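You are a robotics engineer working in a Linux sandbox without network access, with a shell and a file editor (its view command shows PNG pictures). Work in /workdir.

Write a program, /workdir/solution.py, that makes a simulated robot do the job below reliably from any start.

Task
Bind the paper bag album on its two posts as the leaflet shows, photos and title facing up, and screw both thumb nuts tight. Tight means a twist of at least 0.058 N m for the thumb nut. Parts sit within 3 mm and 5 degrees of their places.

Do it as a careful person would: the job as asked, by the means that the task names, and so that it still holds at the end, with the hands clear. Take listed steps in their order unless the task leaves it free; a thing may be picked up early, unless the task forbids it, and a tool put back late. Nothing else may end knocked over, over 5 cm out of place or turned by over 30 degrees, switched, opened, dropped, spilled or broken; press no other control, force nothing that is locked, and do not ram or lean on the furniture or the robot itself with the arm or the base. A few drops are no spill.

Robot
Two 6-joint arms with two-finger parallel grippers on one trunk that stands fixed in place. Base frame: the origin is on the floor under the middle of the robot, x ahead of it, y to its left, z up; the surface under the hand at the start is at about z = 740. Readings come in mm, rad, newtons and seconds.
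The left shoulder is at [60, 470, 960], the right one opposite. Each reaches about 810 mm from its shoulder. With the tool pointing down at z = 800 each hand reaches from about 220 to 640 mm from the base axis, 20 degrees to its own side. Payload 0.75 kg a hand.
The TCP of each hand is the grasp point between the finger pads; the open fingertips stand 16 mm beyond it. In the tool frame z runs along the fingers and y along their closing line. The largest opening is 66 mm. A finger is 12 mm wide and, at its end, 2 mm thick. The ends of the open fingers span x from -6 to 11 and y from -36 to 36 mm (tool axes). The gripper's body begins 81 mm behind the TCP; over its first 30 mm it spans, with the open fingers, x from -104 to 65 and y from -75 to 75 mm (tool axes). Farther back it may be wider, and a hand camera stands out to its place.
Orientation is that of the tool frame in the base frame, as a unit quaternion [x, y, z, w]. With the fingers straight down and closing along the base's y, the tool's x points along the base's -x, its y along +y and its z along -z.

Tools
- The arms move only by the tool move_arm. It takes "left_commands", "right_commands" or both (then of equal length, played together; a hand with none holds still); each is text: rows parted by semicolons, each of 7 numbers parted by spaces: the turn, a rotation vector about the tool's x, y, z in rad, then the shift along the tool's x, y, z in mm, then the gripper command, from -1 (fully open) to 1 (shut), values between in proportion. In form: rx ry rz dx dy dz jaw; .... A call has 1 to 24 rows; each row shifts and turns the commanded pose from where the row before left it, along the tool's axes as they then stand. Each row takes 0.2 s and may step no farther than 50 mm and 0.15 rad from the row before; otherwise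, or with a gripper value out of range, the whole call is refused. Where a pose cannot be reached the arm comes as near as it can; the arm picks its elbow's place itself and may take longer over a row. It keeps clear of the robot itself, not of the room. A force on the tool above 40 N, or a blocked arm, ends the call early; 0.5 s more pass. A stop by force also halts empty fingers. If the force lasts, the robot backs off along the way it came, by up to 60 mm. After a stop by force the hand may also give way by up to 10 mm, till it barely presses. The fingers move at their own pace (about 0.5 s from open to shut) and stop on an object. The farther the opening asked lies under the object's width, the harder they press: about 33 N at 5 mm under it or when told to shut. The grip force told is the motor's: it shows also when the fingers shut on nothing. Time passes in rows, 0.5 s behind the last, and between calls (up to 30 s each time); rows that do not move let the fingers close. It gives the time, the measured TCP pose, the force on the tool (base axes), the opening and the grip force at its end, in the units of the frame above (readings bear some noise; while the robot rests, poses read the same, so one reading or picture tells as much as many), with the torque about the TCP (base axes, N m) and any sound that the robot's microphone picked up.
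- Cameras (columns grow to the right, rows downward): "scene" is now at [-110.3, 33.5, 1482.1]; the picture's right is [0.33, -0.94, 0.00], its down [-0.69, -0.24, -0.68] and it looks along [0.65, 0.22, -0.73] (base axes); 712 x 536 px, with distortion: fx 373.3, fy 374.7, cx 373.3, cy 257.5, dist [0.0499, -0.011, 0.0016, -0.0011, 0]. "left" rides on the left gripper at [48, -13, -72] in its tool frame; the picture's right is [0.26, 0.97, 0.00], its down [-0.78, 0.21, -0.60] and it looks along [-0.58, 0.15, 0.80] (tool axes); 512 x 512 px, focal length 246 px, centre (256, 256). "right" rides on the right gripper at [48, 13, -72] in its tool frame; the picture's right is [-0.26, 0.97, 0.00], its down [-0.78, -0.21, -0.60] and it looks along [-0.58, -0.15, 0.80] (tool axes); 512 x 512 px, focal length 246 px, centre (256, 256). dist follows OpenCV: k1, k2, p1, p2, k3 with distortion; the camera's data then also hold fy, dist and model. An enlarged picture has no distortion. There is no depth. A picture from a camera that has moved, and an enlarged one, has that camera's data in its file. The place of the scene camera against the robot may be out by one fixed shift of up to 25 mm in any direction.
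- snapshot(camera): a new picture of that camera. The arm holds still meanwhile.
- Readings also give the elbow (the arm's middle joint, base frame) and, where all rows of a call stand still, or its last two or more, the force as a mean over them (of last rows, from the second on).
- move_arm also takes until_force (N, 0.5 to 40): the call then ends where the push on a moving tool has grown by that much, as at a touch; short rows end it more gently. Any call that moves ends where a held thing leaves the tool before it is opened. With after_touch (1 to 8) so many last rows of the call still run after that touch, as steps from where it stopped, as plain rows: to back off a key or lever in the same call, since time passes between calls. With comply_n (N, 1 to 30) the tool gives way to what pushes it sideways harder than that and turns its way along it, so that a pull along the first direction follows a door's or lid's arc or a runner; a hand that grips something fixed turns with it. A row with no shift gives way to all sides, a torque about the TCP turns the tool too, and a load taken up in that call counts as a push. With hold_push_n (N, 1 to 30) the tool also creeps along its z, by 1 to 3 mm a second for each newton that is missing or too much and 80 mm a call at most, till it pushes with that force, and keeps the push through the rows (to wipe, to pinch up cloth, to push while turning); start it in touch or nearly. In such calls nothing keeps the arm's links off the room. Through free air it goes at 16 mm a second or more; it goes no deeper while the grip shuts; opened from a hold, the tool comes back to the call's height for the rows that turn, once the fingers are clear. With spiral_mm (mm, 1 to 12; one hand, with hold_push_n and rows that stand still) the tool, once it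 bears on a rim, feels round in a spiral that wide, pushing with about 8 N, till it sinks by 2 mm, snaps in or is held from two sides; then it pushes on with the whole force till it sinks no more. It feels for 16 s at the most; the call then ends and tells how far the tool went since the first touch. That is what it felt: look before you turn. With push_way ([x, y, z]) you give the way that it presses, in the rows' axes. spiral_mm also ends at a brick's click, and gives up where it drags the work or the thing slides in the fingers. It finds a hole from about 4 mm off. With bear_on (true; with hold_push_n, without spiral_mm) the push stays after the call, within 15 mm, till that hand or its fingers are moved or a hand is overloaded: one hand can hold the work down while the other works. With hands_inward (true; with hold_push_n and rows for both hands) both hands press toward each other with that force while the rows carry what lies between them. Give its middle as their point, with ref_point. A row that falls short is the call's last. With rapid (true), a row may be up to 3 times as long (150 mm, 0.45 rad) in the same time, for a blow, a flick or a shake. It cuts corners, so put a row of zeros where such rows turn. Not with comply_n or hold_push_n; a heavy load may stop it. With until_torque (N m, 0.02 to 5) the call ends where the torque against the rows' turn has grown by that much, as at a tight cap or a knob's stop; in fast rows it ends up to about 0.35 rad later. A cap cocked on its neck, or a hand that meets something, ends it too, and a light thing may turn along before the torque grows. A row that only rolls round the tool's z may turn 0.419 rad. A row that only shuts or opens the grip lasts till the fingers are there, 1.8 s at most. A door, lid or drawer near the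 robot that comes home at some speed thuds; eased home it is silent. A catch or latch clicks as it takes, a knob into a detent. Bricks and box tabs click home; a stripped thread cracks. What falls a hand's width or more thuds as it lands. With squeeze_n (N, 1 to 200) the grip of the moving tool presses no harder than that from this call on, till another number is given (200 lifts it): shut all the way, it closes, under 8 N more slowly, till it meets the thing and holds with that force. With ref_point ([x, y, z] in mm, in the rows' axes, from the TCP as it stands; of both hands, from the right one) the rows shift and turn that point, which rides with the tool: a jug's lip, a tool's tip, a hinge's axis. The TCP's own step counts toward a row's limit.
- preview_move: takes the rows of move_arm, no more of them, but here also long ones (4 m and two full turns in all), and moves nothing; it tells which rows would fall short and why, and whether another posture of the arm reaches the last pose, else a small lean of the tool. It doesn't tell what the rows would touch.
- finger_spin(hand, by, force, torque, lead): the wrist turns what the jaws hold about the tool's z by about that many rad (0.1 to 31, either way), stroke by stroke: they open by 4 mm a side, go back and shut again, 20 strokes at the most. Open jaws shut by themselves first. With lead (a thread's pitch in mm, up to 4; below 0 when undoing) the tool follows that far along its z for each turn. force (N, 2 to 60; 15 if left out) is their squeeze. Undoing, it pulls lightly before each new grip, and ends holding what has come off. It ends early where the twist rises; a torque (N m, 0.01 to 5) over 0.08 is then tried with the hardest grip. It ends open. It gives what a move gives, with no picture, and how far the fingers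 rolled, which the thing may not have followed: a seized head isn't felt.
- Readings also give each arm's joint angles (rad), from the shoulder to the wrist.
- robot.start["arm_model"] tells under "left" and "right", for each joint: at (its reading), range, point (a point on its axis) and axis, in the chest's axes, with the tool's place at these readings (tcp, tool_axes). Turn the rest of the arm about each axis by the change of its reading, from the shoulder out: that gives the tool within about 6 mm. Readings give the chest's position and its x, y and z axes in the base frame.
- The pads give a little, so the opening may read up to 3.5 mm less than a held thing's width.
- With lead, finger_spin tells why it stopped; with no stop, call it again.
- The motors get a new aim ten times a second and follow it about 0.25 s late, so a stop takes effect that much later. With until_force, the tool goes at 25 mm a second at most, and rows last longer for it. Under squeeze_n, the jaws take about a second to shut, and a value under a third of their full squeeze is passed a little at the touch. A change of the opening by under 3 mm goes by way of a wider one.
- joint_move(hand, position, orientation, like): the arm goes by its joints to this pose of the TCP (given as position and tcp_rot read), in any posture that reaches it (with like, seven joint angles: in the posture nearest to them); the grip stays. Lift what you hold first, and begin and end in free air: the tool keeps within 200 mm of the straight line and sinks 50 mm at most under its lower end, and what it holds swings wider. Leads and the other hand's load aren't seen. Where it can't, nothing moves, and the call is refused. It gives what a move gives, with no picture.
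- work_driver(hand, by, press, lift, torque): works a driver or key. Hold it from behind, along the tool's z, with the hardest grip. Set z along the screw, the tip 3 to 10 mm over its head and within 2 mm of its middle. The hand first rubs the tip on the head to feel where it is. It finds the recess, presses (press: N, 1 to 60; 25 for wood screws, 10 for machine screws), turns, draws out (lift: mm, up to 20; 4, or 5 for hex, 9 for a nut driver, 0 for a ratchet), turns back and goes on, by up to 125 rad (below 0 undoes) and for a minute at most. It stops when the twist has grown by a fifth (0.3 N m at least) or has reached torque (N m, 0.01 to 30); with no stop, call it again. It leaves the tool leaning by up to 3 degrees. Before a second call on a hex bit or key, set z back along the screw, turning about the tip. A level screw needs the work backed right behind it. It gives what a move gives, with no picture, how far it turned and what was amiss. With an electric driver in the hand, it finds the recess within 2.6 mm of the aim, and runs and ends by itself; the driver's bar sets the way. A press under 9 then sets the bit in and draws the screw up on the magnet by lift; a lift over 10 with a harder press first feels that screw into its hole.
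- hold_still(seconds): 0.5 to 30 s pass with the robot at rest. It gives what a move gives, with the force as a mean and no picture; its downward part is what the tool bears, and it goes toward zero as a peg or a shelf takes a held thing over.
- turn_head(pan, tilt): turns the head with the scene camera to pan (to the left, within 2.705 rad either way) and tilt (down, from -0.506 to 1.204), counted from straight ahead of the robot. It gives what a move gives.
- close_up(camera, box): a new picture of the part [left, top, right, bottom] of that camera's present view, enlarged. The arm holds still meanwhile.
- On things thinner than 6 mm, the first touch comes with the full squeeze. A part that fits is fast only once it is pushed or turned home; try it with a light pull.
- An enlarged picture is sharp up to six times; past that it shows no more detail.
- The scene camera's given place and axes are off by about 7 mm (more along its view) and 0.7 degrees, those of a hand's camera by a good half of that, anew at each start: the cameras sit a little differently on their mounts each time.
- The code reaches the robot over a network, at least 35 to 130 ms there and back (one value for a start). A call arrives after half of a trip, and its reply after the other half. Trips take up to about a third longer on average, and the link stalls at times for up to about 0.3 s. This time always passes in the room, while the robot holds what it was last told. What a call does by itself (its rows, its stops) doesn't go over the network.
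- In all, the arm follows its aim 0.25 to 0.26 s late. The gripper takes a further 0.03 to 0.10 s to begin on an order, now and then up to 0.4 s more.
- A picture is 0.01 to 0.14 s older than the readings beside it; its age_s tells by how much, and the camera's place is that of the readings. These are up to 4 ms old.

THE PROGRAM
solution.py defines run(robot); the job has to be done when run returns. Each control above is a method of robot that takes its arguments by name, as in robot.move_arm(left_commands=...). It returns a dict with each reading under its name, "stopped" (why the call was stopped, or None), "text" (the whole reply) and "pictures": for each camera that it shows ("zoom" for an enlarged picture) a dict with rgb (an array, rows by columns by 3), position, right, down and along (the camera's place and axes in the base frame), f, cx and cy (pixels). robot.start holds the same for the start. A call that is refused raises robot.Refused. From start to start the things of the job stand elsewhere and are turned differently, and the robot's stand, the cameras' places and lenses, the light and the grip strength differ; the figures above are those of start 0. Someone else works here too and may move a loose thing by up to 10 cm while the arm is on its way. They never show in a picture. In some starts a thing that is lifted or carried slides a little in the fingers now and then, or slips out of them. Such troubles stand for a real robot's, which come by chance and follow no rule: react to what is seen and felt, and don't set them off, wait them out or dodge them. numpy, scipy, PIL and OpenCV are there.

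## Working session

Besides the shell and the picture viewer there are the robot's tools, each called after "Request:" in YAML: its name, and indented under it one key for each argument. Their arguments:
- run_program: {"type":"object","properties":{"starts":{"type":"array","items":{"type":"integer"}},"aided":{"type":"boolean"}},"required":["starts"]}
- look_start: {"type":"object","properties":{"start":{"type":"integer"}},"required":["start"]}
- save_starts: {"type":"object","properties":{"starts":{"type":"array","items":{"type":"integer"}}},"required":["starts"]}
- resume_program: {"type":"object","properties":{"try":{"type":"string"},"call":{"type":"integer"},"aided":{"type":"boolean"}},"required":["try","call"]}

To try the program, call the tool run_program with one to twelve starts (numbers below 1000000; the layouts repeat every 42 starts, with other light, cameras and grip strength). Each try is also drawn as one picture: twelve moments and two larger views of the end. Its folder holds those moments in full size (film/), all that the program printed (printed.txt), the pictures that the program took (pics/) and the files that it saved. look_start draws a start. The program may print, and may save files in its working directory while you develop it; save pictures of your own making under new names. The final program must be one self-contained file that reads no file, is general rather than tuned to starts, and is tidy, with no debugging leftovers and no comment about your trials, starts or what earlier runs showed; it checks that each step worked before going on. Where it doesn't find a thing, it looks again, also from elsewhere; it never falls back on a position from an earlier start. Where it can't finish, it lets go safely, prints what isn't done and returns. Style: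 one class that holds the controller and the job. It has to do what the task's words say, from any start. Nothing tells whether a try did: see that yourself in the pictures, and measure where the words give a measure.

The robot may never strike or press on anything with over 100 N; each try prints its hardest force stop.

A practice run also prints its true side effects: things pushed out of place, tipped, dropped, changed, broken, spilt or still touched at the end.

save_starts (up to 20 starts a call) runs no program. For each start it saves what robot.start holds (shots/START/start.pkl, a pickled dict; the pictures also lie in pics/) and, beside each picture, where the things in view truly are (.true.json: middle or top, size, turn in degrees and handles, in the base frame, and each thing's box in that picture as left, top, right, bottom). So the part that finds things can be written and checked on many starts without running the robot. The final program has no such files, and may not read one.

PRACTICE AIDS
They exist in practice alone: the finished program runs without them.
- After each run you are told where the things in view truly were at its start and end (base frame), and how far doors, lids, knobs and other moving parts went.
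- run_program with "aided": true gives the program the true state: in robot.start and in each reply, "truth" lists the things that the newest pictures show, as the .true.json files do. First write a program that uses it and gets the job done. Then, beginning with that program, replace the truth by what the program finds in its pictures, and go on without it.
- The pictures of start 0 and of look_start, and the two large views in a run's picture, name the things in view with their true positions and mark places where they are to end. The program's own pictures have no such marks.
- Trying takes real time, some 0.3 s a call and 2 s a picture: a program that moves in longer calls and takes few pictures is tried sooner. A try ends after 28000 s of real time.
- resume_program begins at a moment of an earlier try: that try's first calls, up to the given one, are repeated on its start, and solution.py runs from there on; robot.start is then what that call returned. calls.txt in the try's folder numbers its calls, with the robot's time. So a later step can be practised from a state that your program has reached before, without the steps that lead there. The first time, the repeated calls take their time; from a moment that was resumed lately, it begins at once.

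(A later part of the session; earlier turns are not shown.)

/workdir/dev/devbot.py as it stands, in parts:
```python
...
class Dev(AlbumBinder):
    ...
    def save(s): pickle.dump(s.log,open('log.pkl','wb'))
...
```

Request:
run_program:
  starts: [841,845,849,852,856,859,863,866,870,873,877,880]
  aided: false

```text
start 841: the program ran to its end; ended at 1323 s after 727 calls; force stops 0; side effects: none; picture: runs/049_start841/film.png
truly, at the start (base frame, mm): paper bag page middle [521.0, -55.0, 819.0], turned -180.0 degrees; spacer strip middle [451.0, 310.0, 760.0], turned -144.0 degrees; paper bag page middle [347.0, -55.0, 819.0], turned -180.0 degrees; spacer strip middle [354.0, 183.0, 760.0], turned -95.0 degrees; paper bag page middle [463.0, -55.0, 819.0], turned -180.0 degrees; spacer strip middle [338.0, 349.0, 760.0], turned 31.0 degrees; paper bag page middle [405.0, -55.0, 819.0], turned -180.0 degrees; spacer strip middle [409.0, 473.0, 760.0], turned -37.0 degrees; floral front cover middle [582.0, -55.0, 822.0], turned -25.0 degrees; thumb nut middle [395.0, 64.0, 765.0], turned 133.0 degrees; thumb nut middle [426.0, 137.0, 765.0], turned -111.0 degrees; post-bound back cover middle [505.0, 180.0, 826.0], turned -90.0 degrees; binding project board middle [465.0, 180.0, 774.0], turned -90.0 degrees
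truly, at the end (base frame, mm): paper bag page middle [506.0, 180.0, 810.0], turned -90.0 degrees; spacer strip middle [508.0, 232.0, 828.0], turned -90.0 degrees; paper bag page middle [506.0, 180.0, 818.0], turned -90.0 degrees; spacer strip middle [507.0, 231.0, 812.0], turned 91.0 degrees; paper bag page middle [507.0, 180.0, 826.0], turned -90.0 degrees; spacer strip middle [507.0, 232.0, 820.0], turned -89.0 degrees; paper bag page middle [506.0, 180.0, 834.0], turned -90.0 degrees; floral front cover middle [507.0, 180.0, 840.0], turned -90.0 degrees; thumb nut middle [542.0, 231.0, 848.0], turned -124.0 degrees; thumb nut middle [472.0, 231.0, 848.0], turned -97.0 degrees; post-bound back cover middle [507.0, 179.0, 826.0], turned -90.0 degrees

start 845: the program ran to its end; ended at 1607 s after 830 calls; force stops 0; side effects: none; picture: runs/049_start845/film.png
truly, at the start (base frame, mm): paper bag page middle [571.0, -255.0, 819.0], turned -180.0 degrees; spacer strip middle [426.0, 288.0, 760.0], turned 76.0 degrees; paper bag page middle [397.0, -255.0, 819.0], turned -180.0 degrees; spacer strip middle [463.0, 15.0, 760.0], turned -15.0 degrees; paper bag page middle [513.0, -255.0, 819.0], turned -180.0 degrees; spacer strip middle [421.0, 106.0, 760.0], turned -95.0 degrees; paper bag page middle [455.0, -255.0, 819.0], turned -180.0 degrees; spacer strip middle [570.0, 286.0, 770.0], turned -90.0 degrees; floral front cover middle [632.0, -255.0, 822.0], turned -17.0 degrees; thumb nut middle [636.0, 336.0, 750.0], turned 10.0 degrees; thumb nut middle [649.0, 205.0, 765.0], turned 120.0 degrees; post-bound back cover middle [555.0, -20.0, 826.0], turned -90.0 degrees; binding project board middle [515.0, -20.0, 774.0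], turned -90.0 degrees
truly, at the end (base frame, mm): paper bag page middle [555.0, -21.0, 810.0], turned -91.0 degrees; spacer strip middle [556.0, 31.0, 820.0], turned 91.0 degrees; paper bag page middle [557.0, -21.0, 818.0], turned -90.0 degrees; paper bag page middle [557.0, -21.0, 826.0], turned -89.0 degrees; spacer strip middle [557.0, 32.0, 812.0], turned -90.0 degrees; paper bag page middle [555.0, -20.0, 834.0], turned -90.0 degrees; spacer strip middle [556.0, 31.0, 828.0], turned -90.0 degrees; floral front cover middle [554.0, -21.0, 840.0], turned -91.0 degrees; thumb nut middle [521.0, 31.0, 848.0], turned 52.0 degrees; thumb nut middle [591.0, 31.0, 848.0], turned -50.0 degrees

start 849: the program ran to its end; ended at 1378 s after 730 calls; force stops 0; side effects: none; picture: runs/049_start849/film.png
truly, at the start (base frame, mm): paper bag page middle [571.0, -205.0, 819.0], turned -180.0 degrees; spacer strip middle [584.0, 327.0, 760.0], turned -9.0 degrees; paper bag page middle [397.0, -205.0, 819.0], turned -180.0 degrees; spacer strip middle [575.0, 178.0, 760.0], turned 30.0 degrees; paper bag page middle [513.0, -205.0, 819.0], turned -180.0 degrees; spacer strip middle [393.0, 158.0, 760.0], turned 178.0 degrees; paper bag page middle [455.0, -205.0, 819.0], turned -180.0 degrees; spacer strip middle [393.0, 332.0, 760.0], turned -150.0 degrees; floral front cover middle [632.0, -205.0, 822.0], turned -18.0 degrees; thumb nut middle [532.0, -70.0, 765.0], turned -135.0 degrees; thumb nut middle [630.0, 324.0, 765.0], turned 168.0 degrees; post-bound back cover middle [555.0, 30.0, 826.0], turned -90.0 degrees; binding project board middle [515.0, 30.0, 774.0], turned -90.0 degrees
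truly, at the end (base frame, mm): paper bag page middle [555.0, 29.0, 810.0], turned -91.0 degrees; paper bag page middle [555.0, 30.0, 818.0], turned -91.0 degrees; spacer strip middle [557.0, 82.0, 820.0], turned 89.0 degrees; paper bag page middle [554.0, 30.0, 826.0], turned -91.0 degrees; spacer strip middle [556.0, 82.0, 812.0], turned 89.0 degrees; paper bag page middle [555.0, 29.0, 834.0], turned -91.0 degrees; spacer strip middle [556.0, 81.0, 828.0], turned 89.0 degrees; floral front cover middle [555.0, 30.0, 840.0], turned -90.0 degrees; thumb nut middle [521.0, 82.0, 848.0], turned -137.0 degrees; thumb nut middle [591.0, 81.0, 848.0], turned -64.0 degrees

start 852: the program ran to its end; ended at 1303 s after 713 calls; force stops 0; side effects: none; picture: runs/049_start852/film.png
truly, at the start (base frame, mm): paper bag page middle [521.0, -55.0, 819.0], turned -180.0 degrees; spacer strip middle [538.0, 293.0, 760.0], turned -110.0 degrees; paper bag page middle [347.0, -55.0, 819.0], turned -180.0 degrees; spacer strip middle [339.0, 162.0, 760.0], turned 41.0 degrees; paper bag page middle [463.0, -55.0, 819.0], turned -180.0 degrees; spacer strip middle [520.0, 439.0, 770.0], turned -90.0 degrees; paper bag page middle [405.0, -55.0, 819.0], turned -180.0 degrees; spacer strip middle [401.0, 476.0, 760.0], turned -85.0 degrees; floral front cover middle [582.0, -55.0, 822.0], turned -18.0 degrees; thumb nut middle [497.0, 474.0, 765.0], turned 92.0 degrees; thumb nut middle [641.0, 269.0, 747.0], turned -55.0 degrees; post-bound back cover middle [505.0, 180.0, 826.0], turned -90.0 degrees; binding project board middle [465.0, 180.0, 774.0], turned -90.0 degrees
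truly, at the end (base frame, mm): paper bag page middle [506.0, 180.0, 810.0], turned -90.0 degrees; paper bag page middle [507.0, 181.0, 818.0], turned -90.0 degrees; spacer strip middle [505.0, 232.0, 812.0], turned -89.0 degrees; paper bag page middle [506.0, 181.0, 826.0], turned -90.0 degrees; spacer strip middle [506.0, 233.0, 820.0], turned 90.0 degrees; paper bag page middle [507.0, 181.0, 834.0], turned -90.0 degrees; spacer strip middle [507.0, 233.0, 828.0], turned 90.0 degrees; floral front cover middle [507.0, 181.0, 840.0], turned -90.0 degrees; thumb nut middle [541.0, 232.0, 848.0], turned 152.0 degrees; thumb nut middle [471.0, 232.0, 848.0], turned 168.0 degrees; post-bound back cover middle [506.0, 180.0, 826.0], turned -90.0 degrees

start 856: the program ran to its end; ended at 1453 s after 730 calls; force stops 0; side effects: none; picture: runs/049_start856/film.png
truly, at the start (base frame, mm): paper bag page middle [521.0, -155.0, 819.0], turned -180.0 degrees; spacer strip middle [350.0, -41.0, 760.0], turned 77.0 degrees; paper bag page middle [347.0, -155.0, 819.0], turned -180.0 degrees; spacer strip middle [416.0, 372.0, 760.0], turned 27.0 degrees; paper bag page middle [463.0, -155.0, 819.0], turned -180.0 degrees; spacer strip middle [328.0, 285.0, 760.0], turned 23.0 degrees; paper bag page middle [405.0, -155.0, 819.0], turned -180.0 degrees; spacer strip middle [413.0, 170.0, 760.0], turned -81.0 degrees; floral front cover middle [582.0, -155.0, 822.0], turned -19.0 degrees; thumb nut middle [536.0, 199.0, 765.0], turned -84.0 degrees; post-bound back cover middle [505.0, 80.0, 826.0], turned -90.0 degrees; binding project board middle [465.0, 80.0, 774.0], turned -90.0 degrees
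truly, at the end (base frame, mm): paper bag page middle [473.0, 86.0, 810.0], turned -85.0 degrees; paper bag page middle [473.0, 86.0, 818.0], turned -86.0 degrees; spacer strip middle [469.0, 138.0, 828.0], turned -85.0 degrees; paper bag page middle [473.0, 86.0, 826.0], turned -86.0 degrees; spacer strip middle [469.0, 137.0, 820.0], turned -85.0 degrees; paper bag page middle [473.0, 86.0, 834.0], turned -85.0 degrees; spacer strip middle [469.0, 138.0, 812.0], turned -85.0 degrees; floral front cover middle [474.0, 86.0, 840.0], turned -85.0 degrees; thumb nut middle [503.0, 140.0, 848.0], turned 98.0 degrees; thumb nut middle [434.0, 134.0, 848.0], turned 65.0 degrees

start 859: the program ran to its end; ended at 1320 s after 717 calls; force stops 0; side effects: none; picture: runs/049_start859/film.png
truly, at the start (base frame, mm): paper bag page middle [521.0, -255.0, 819.0], turned -180.0 degrees; spacer strip middle [618.0, 83.0, 760.0], turned 172.0 degrees; paper bag page middle [347.0, -255.0, 819.0], turned -180.0 degrees; spacer strip middle [520.0, 192.0, 770.0], turned -90.0 degrees; paper bag page middle [463.0, -255.0, 819.0], turned -180.0 degrees; spacer strip middle [339.0, 94.0, 760.0], turned -35.0 degrees; paper bag page middle [405.0, -255.0, 819.0], turned -180.0 degrees; spacer strip middle [416.0, 269.0, 760.0], turned 137.0 degrees; floral front cover middle [582.0, -255.0, 822.0], turned -17.0 degrees; thumb nut middle [462.0, 131.0, 765.0], turned -100.0 degrees; thumb nut middle [531.0, 244.0, 765.0], turned -126.0 degrees; post-bound back cover middle [505.0, -20.0, 826.0], turned -90.0 degrees; binding project board middle [465.0, -20.0, 774.0], turned -90.0 degrees
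truly, at the end (base frame, mm): paper bag page middle [506.0, -19.0, 810.0], turned -90.0 degrees; paper bag page middle [506.0, -20.0, 818.0], turned -89.0 degrees; spacer strip middle [506.0, 33.0, 820.0], turned -90.0 degrees; paper bag page middle [506.0, -19.0, 826.0], turned -90.0 degrees; spacer strip middle [506.0, 32.0, 812.0], turned -90.0 degrees; paper bag page middle [506.0, -19.0, 834.0], turned -90.0 degrees; spacer strip middle [506.0, 33.0, 828.0], turned 90.0 degrees; floral front cover middle [504.0, -20.0, 840.0], turned -91.0 degrees; thumb nut middle [540.0, 32.0, 848.0], turned -86.0 degrees; thumb nut middle [470.0, 32.0, 848.0], turned -148.0 degrees; cloth middle [674.0, 483.0, 746.0], its own corners [[536.0, 586.0, 743.0], [535.0, 378.0, 745.0], [825.0, 403.0, 741.0], [811.0, 542.0, 741.0]], 59% lying open

start 863: the program ran to its end; ended at 1268 s after 679 calls; force stops 0; side effects: none; picture: runs/049_start863/film.png
truly, at the start (base frame, mm): paper bag page middle [521.0, -205.0, 819.0], turned -180.0 degrees; spacer strip middle [549.0, 165.0, 760.0], turned -171.0 degrees; paper bag page middle [347.0, -205.0, 819.0], turned -180.0 degrees; spacer strip middle [336.0, 178.0, 760.0], turned -140.0 degrees; paper bag page middle [463.0, -205.0, 819.0], turned -180.0 degrees; spacer strip middle [426.0, 358.0, 760.0], turned -75.0 degrees; paper bag page middle [405.0, -205.0, 819.0], turned -180.0 degrees; spacer strip middle [431.0, 223.0, 760.0], turned -180.0 degrees; floral front cover middle [582.0, -205.0, 822.0], turned -22.0 degrees; thumb nut middle [405.0, 116.0, 765.0], turned -107.0 degrees; thumb nut middle [344.0, 65.0, 765.0], turned -80.0 degrees; post-bound back cover middle [505.0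, 30.0, 826.0], turned -90.0 degrees; binding project board middle [465.0, 30.0, 774.0], turned -90.0 degrees
truly, at the end (base frame, mm): paper bag page middle [505.0, 29.0, 810.0], turned -90.0 degrees; paper bag page middle [506.0, 30.0, 818.0], turned -90.0 degrees; spacer strip middle [506.0, 81.0, 812.0], turned 90.0 degrees; paper bag page middle [505.0, 30.0, 826.0], turned -90.0 degrees; spacer strip middle [506.0, 81.0, 828.0], turned 91.0 degrees; paper bag page middle [505.0, 29.0, 834.0], turned -90.0 degrees; spacer strip middle [505.0, 82.0, 820.0], turned 90.0 degrees; floral front cover middle [504.0, 30.0, 840.0], turned -90.0 degrees; thumb nut middle [470.0, 82.0, 848.0], turned -80.0 degrees; thumb nut middle [540.0, 82.0, 848.0], turned 42.0 degrees

start 866: the program ran to its end; ended at 1331 s after 680 calls; force stops 0; side effects: none; picture: runs/049_start866/film.png
truly, at the start (base frame, mm): paper bag page middle [521.0, -155.0, 819.0], turned -180.0 degrees; spacer strip middle [360.0, 262.0, 760.0], turned -60.0 degrees; paper bag page middle [347.0, -155.0, 819.0], turned -180.0 degrees; spacer strip middle [328.0, 98.0, 760.0], turned 149.0 degrees; paper bag page middle [463.0, -155.0, 819.0], turned -180.0 degrees; spacer strip middle [510.0, 297.0, 760.0], turned 25.0 degrees; paper bag page middle [405.0, -155.0, 819.0], turned -180.0 degrees; spacer strip middle [588.0, 384.0, 760.0], turned 177.0 degrees; floral front cover middle [582.0, -155.0, 822.0], turned -21.0 degrees; thumb nut middle [364.0, -75.0, 765.0], turned -6.0 degrees; thumb nut middle [576.0, 181.0, 765.0], turned -120.0 degrees; post-bound back cover middle [505.0, 80.0, 826.0], turned -90.0 degrees; binding project board middle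 [465.0, 80.0, 774.0], turned -90.0 degrees
truly, at the end (base frame, mm): paper bag page middle [506.0, 79.0, 810.0], turned -90.0 degrees; spacer strip middle [507.0, 131.0, 820.0], turned -89.0 degrees; paper bag page middle [507.0, 80.0, 818.0], turned -90.0 degrees; spacer strip middle [506.0, 132.0, 812.0], turned 90.0 degrees; paper bag page middle [507.0, 80.0, 826.0], turned -90.0 degrees; spacer strip middle [506.0, 132.0, 828.0], turned -90.0 degrees; paper bag page middle [506.0, 80.0, 834.0], turned -90.0 degrees; floral front cover middle [506.0, 79.0, 840.0], turned -91.0 degrees; thumb nut middle [541.0, 131.0, 848.0], turned -173.0 degrees; thumb nut middle [471.0, 131.0, 848.0], turned 25.0 degrees

start 870: the program ran to its end; ended at 1270 s after 704 calls; force stops 0; side effects: none; picture: runs/049_start870/film.png
truly, at the start (base frame, mm): paper bag page middle [521.0, -255.0, 819.0], turned -180.0 degrees; spacer strip middle [344.0, 296.0, 760.0], turned -109.0 degrees; paper bag page middle [347.0, -255.0, 819.0], turned -180.0 degrees; spacer strip middle [578.0, 84.0, 760.0], turned -114.0 degrees; paper bag page middle [463.0, -255.0, 819.0], turned -180.0 degrees; spacer strip middle [521.0, 199.0, 760.0], turned 19.0 degrees; paper bag page middle [405.0, -255.0, 819.0], turned -180.0 degrees; spacer strip middle [520.0, 286.0, 770.0], turned -90.0 degrees; floral front cover middle [582.0, -255.0, 822.0], turned -22.0 degrees; thumb nut middle [320.0, -95.0, 765.0], turned 107.0 degrees; thumb nut middle [512.0, 361.0, 747.0], turned -74.0 degrees; post-bound back cover middle [505.0, -20.0, 826.0], turned -90.0 degrees; binding project board middle [465.0, -20.0, 774.0], turned -90.0 degrees
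truly, at the end (base frame, mm): paper bag page middle [505.0, -20.0, 810.0], turned -90.0 degrees; spacer strip middle [506.0, 32.0, 820.0], turned 90.0 degrees; paper bag page middle [506.0, -19.0, 818.0], turned -90.0 degrees; paper bag page middle [506.0, -19.0, 826.0], turned -90.0 degrees; spacer strip middle [505.0, 31.0, 812.0], turned 90.0 degrees; paper bag page middle [505.0, -19.0, 834.0], turned -90.0 degrees; spacer strip middle [505.0, 33.0, 828.0], turned -90.0 degrees; floral front cover middle [505.0, -19.0, 840.0], turned -90.0 degrees; thumb nut middle [540.0, 32.0, 848.0], turned -142.0 degrees; thumb nut middle [470.0, 32.0, 848.0], turned -63.0 degrees; cloth middle [674.0, 483.0, 746.0], its own corners [[536.0, 585.0, 743.0], [535.0, 378.0, 745.0], [825.0, 403.0, 741.0], [812.0, 541.0, 741.0]], 59% lying open

start 873: the program ran to its end; ended at 1473 s after 802 calls; force stops 0; side effects: none; picture: runs/049_start873/film.png
truly, at the start (base frame, mm): paper bag page middle [571.0, -255.0, 819.0], turned -180.0 degrees; spacer strip middle [372.0, 114.0, 760.0], turned -165.0 degrees; paper bag page middle [397.0, -255.0, 819.0], turned -180.0 degrees; spacer strip middle [510.0, 88.0, 760.0], turned -115.0 degrees; paper bag page middle [513.0, -255.0, 819.0], turned -180.0 degrees; spacer strip middle [492.0, 265.0, 760.0], turned 177.0 degrees; paper bag page middle [455.0, -255.0, 819.0], turned -180.0 degrees; spacer strip middle [665.0, 232.0, 760.0], turned -3.0 degrees; floral front cover middle [632.0, -255.0, 822.0], turned -23.0 degrees; thumb nut middle [429.0, -96.0, 765.0], turned -52.0 degrees; thumb nut middle [427.0, 116.0, 765.0], turned 120.0 degrees; post-bound back cover middle [555.0, -20.0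, 826.0], turned -90.0 degrees; binding project board middle [515.0, -20.0, 774.0], turned -90.0 degrees
truly, at the end (base frame, mm): paper bag page middle [554.0, -20.0, 810.0], turned -91.0 degrees; spacer strip middle [554.0, 32.0, 828.0], turned 90.0 degrees; paper bag page middle [554.0, -20.0, 818.0], turned -91.0 degrees; spacer strip middle [554.0, 32.0, 820.0], turned -91.0 degrees; paper bag page middle [555.0, -20.0, 826.0], turned -90.0 degrees; spacer strip middle [555.0, 32.0, 812.0], turned -90.0 degrees; paper bag page middle [556.0, -19.0, 834.0], turned -90.0 degrees; floral front cover middle [555.0, -19.0, 840.0], turned -90.0 degrees; thumb nut middle [520.0, 32.0, 848.0], turned 40.0 degrees; thumb nut middle [590.0, 32.0, 848.0], turned -173.0 degrees

start 877: the program ran to its end; ended at 1228 s after 676 calls; force stops 0; side effects: none; picture: runs/049_start877/film.png
truly, at the start (base frame, mm): paper bag page middle [471.0, -155.0, 819.0], turned -180.0 degrees; spacer strip middle [460.0, 221.0, 760.0], turned -24.0 degrees; paper bag page middle [297.0, -155.0, 819.0], turned -180.0 degrees; spacer strip middle [285.0, 355.0, 760.0], turned -26.0 degrees; paper bag page middle [413.0, -155.0, 819.0], turned -180.0 degrees; spacer strip middle [354.0, 189.0, 760.0], turned 5.0 degrees; paper bag page middle [355.0, -155.0, 819.0], turned -180.0 degrees; spacer strip middle [470.0, 386.0, 770.0], turned -90.0 degrees; floral front cover middle [532.0, -155.0, 822.0], turned -22.0 degrees; thumb nut middle [344.0, 64.0, 765.0], turned 26.0 degrees; thumb nut middle [596.0, 261.0, 747.0], turned 136.0 degrees; post-bound back cover middle [455.0, 80.0, 826.0], turned -90.0 degrees; binding project board middle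 [415.0, 80.0, 774.0], turned -90.0 degrees
truly, at the end (base frame, mm): paper bag page middle [457.0, 79.0, 810.0], turned -91.0 degrees; spacer strip middle [457.0, 132.0, 820.0], turned 91.0 degrees; paper bag page middle [457.0, 80.0, 818.0], turned -90.0 degrees; spacer strip middle [457.0, 132.0, 836.0], turned -90.0 degrees; paper bag page middle [457.0, 80.0, 826.0], turned -90.0 degrees; spacer strip middle [457.0, 131.0, 812.0], turned 90.0 degrees; paper bag page middle [456.0, 80.0, 834.0], turned -90.0 degrees; spacer strip middle [456.0, 132.0, 828.0], turned 91.0 degrees; floral front cover middle [457.0, 79.0, 840.0], turned -90.0 degrees; thumb nut middle [491.0, 131.0, 848.0], turned 82.0 degrees; thumb nut middle [421.0, 131.0, 848.0], turned 152.0 degrees; cloth middle [624.0, 583.0, 746.0], its own corners [[486.0, 685.0, 743.0], [485.0, 478.0, 745.0], [775.0, 503.0, 741.0], [761.0, 642.0, 741.0]], 59% lying open

start 880: the program ran to its end; ended at 1936 s after 1019 calls; force stops 0; side effects: none; picture: runs/049_start880/film.png
truly, at the start (base frame, mm): paper bag page middle [571.0, -305.0, 819.0], turned -180.0 degrees; spacer strip middle [437.0, 251.0, 760.0], turned 83.0 degrees; paper bag page middle [397.0, -305.0, 819.0], turned -180.0 degrees; spacer strip middle [657.0, 95.0, 760.0], turned 21.0 degrees; paper bag page middle [513.0, -305.0, 819.0], turned -180.0 degrees; spacer strip middle [570.0, 189.0, 770.0], turned -90.0 degrees; paper bag page middle [455.0, -305.0, 819.0], turned -180.0 degrees; spacer strip middle [387.0, -8.0, 760.0], turned 137.0 degrees; floral front cover middle [632.0, -305.0, 822.0], turned -19.0 degrees; thumb nut middle [327.0, -163.0, 747.0], turned -144.0 degrees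; thumb nut middle [570.0, 17.0, 765.0], turned -32.0 degrees; cloth middle [724.0, 433.0, 746.0], its own corners [[586.0, 535.0, 743.0], [585.0, 328.0, 745.0], [875.0, 353.0, 741.0], [862.0, 491.0, 741.0]], 59% lying open
truly, at the end (base frame, mm): paper bag page middle [555.0, -69.0, 810.0], turned -91.0 degrees; paper bag page middle [555.0, -69.0, 818.0], turned -90.0 degrees; paper bag page middle [554.0, -69.0, 826.0], turned -91.0 degrees; spacer strip middle [555.0, -16.0, 812.0], turned -91.0 degrees; paper bag page middle [554.0, -69.0, 834.0], turned -91.0 degrees; spacer strip middle [555.0, -17.0, 820.0], turned -90.0 degrees; floral front cover middle [556.0, -68.0, 840.0], turned -90.0 degrees; thumb nut middle [520.0, -17.0, 848.0], turned 170.0 degrees; thumb nut middle [590.0, -17.0, 848.0], turned 103.0 degrees
```

```bash
cd /workdir; wc -c runs/049_*/printed.txt; ls runs/049_start880; ls runs/049_start880/film; cmp solution.py /tmp/sol_049.py && echo same; head -5 runs/049_start880/calls.txt | cut -c1-200
```

```text
0 runs/049_start841/printed.txt
0 runs/049_start845/printed.txt
0 runs/049_start849/printed.txt
0 runs/049_start852/printed.txt
0 runs/049_start856/printed.txt
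0 runs/049_start859/printed.txt
0 runs/049_start863/printed.txt
0 runs/049_start866/printed.txt
0 runs/049_start870/printed.txt
0 runs/049_start873/printed.txt
0 runs/049_start877/printed.txt
0 runs/049_start880/printed.txt
0 total
calls.txt
film
film.png
pics
printed.txt
solution.py
00_0s.png
01_49s.png
02_100s.png
03_165s.png
04_269s.png
05_435s.png
06_675s.png
07_838s.png
08_1032s.png
09_1278s.png
10_1579s.png
11_1936s.png
same
1 0.8 s joint_move
2 1.6 s joint_move
3 3.3 s move_arm
4 4.7 s move_arm
5 4.8 s snapshot
```

View /workdir/runs/049_start880/film.png

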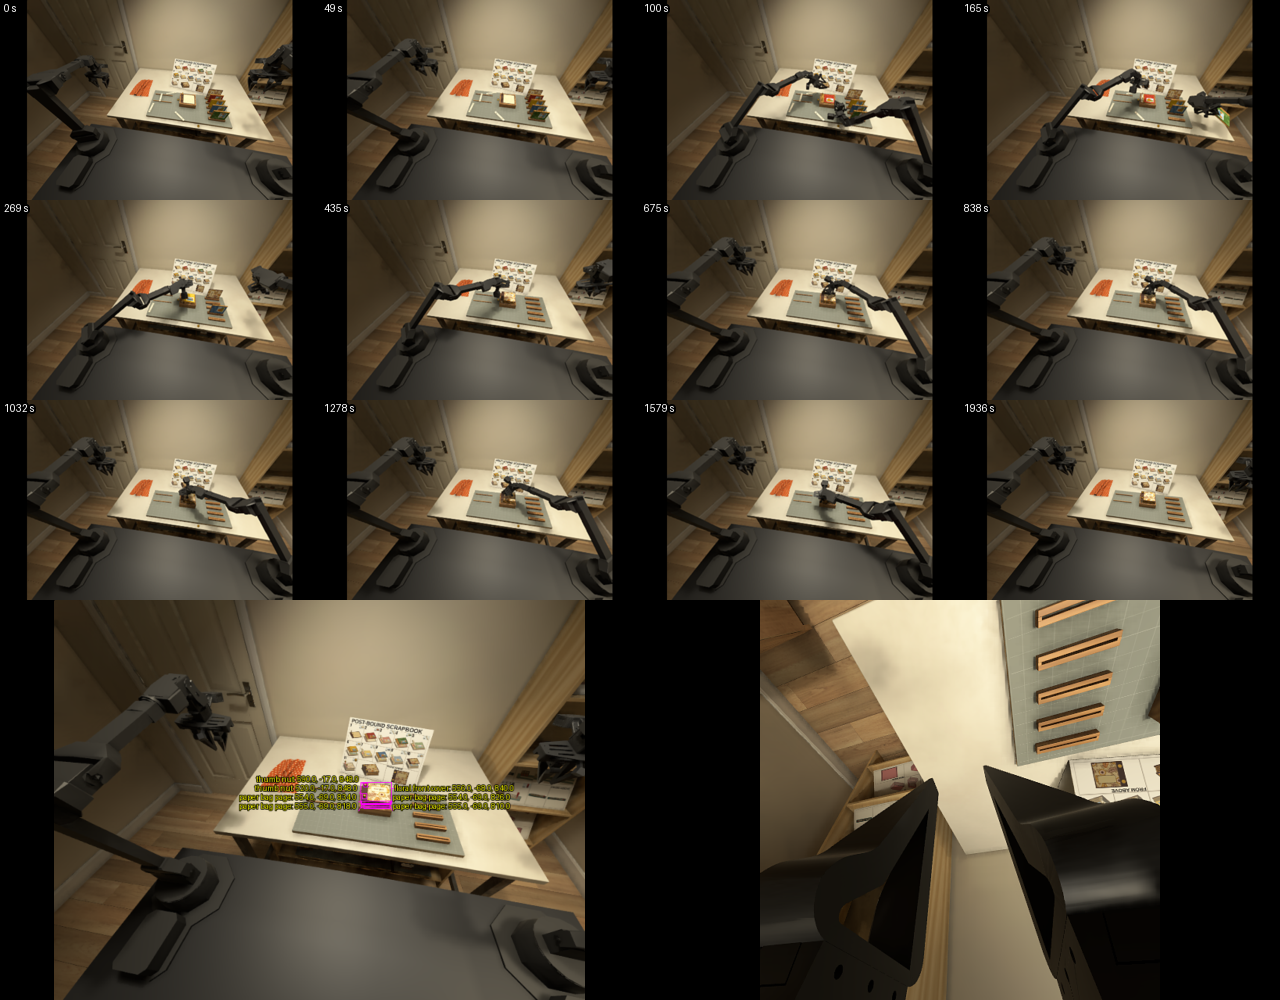

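```bash
cd /workdir; ls runs/049_start880/pics | tail -8; python3 - <<'E'
import glob,os
from PIL import Image, ImageDraw
ims=[]
for d in sorted(glob.glob('runs/049_start*')):
    z=sorted(glob.glob(d+'/pics/*zoom*.png'),key=lambda p:int(os.path.basename(p).split('_')[0]))
    last=int(os.path.basename(z[-1]).split('_')[0])
    h=[p for p in glob.glob(d+'/pics/*.png') if int(os.path.basename(p).split('_')[0])==last-1 and ('left' in p or 'right' in p)]
    a=Image.open(h[0] if h else z[-2]).convert('RGB').resize((330,330)); b=Image.open(z[-1]).convert('RGB').resize((165,165))
    a.paste(b,(0,165)); ImageDraw.Draw(a).text((4,4),d[-3:],fill=(255,255,0)); ims.append(a)
M=Image.new('RGB',(330*4,330*3))
for i,a in enumerate(ims): M.paste(a,(330*(i%4),330*(i//4)))
M.save('/tmp/end49.png')
E
```

```text
893_right.json
893_right.png
895_zoom.json
895_zoom.png
904_zoom.json
904_zoom.png
909_right.json
909_right.png
```

View /tmp/end49.png

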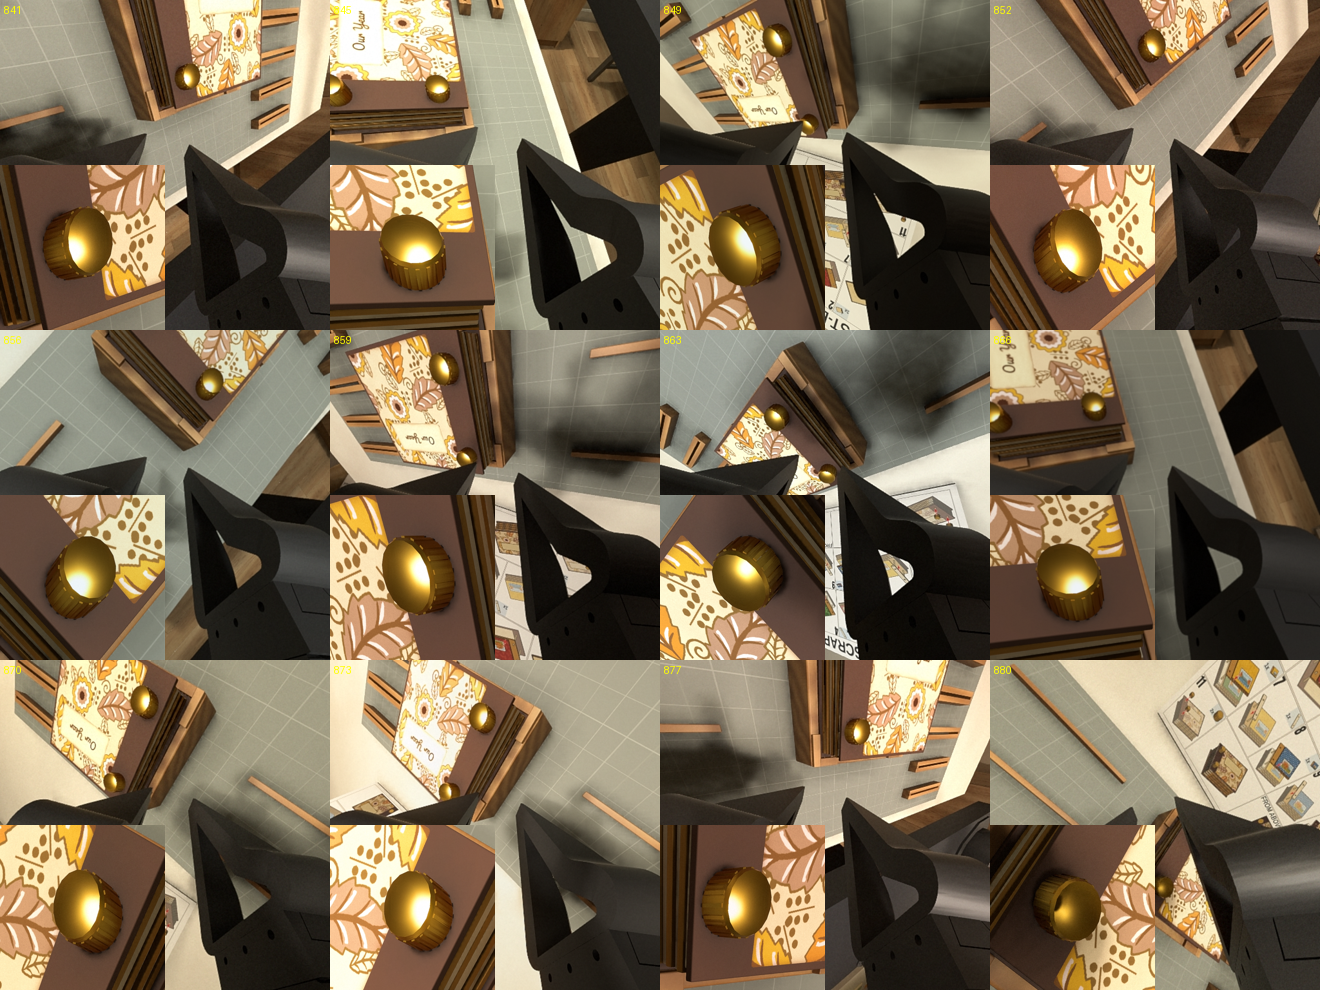

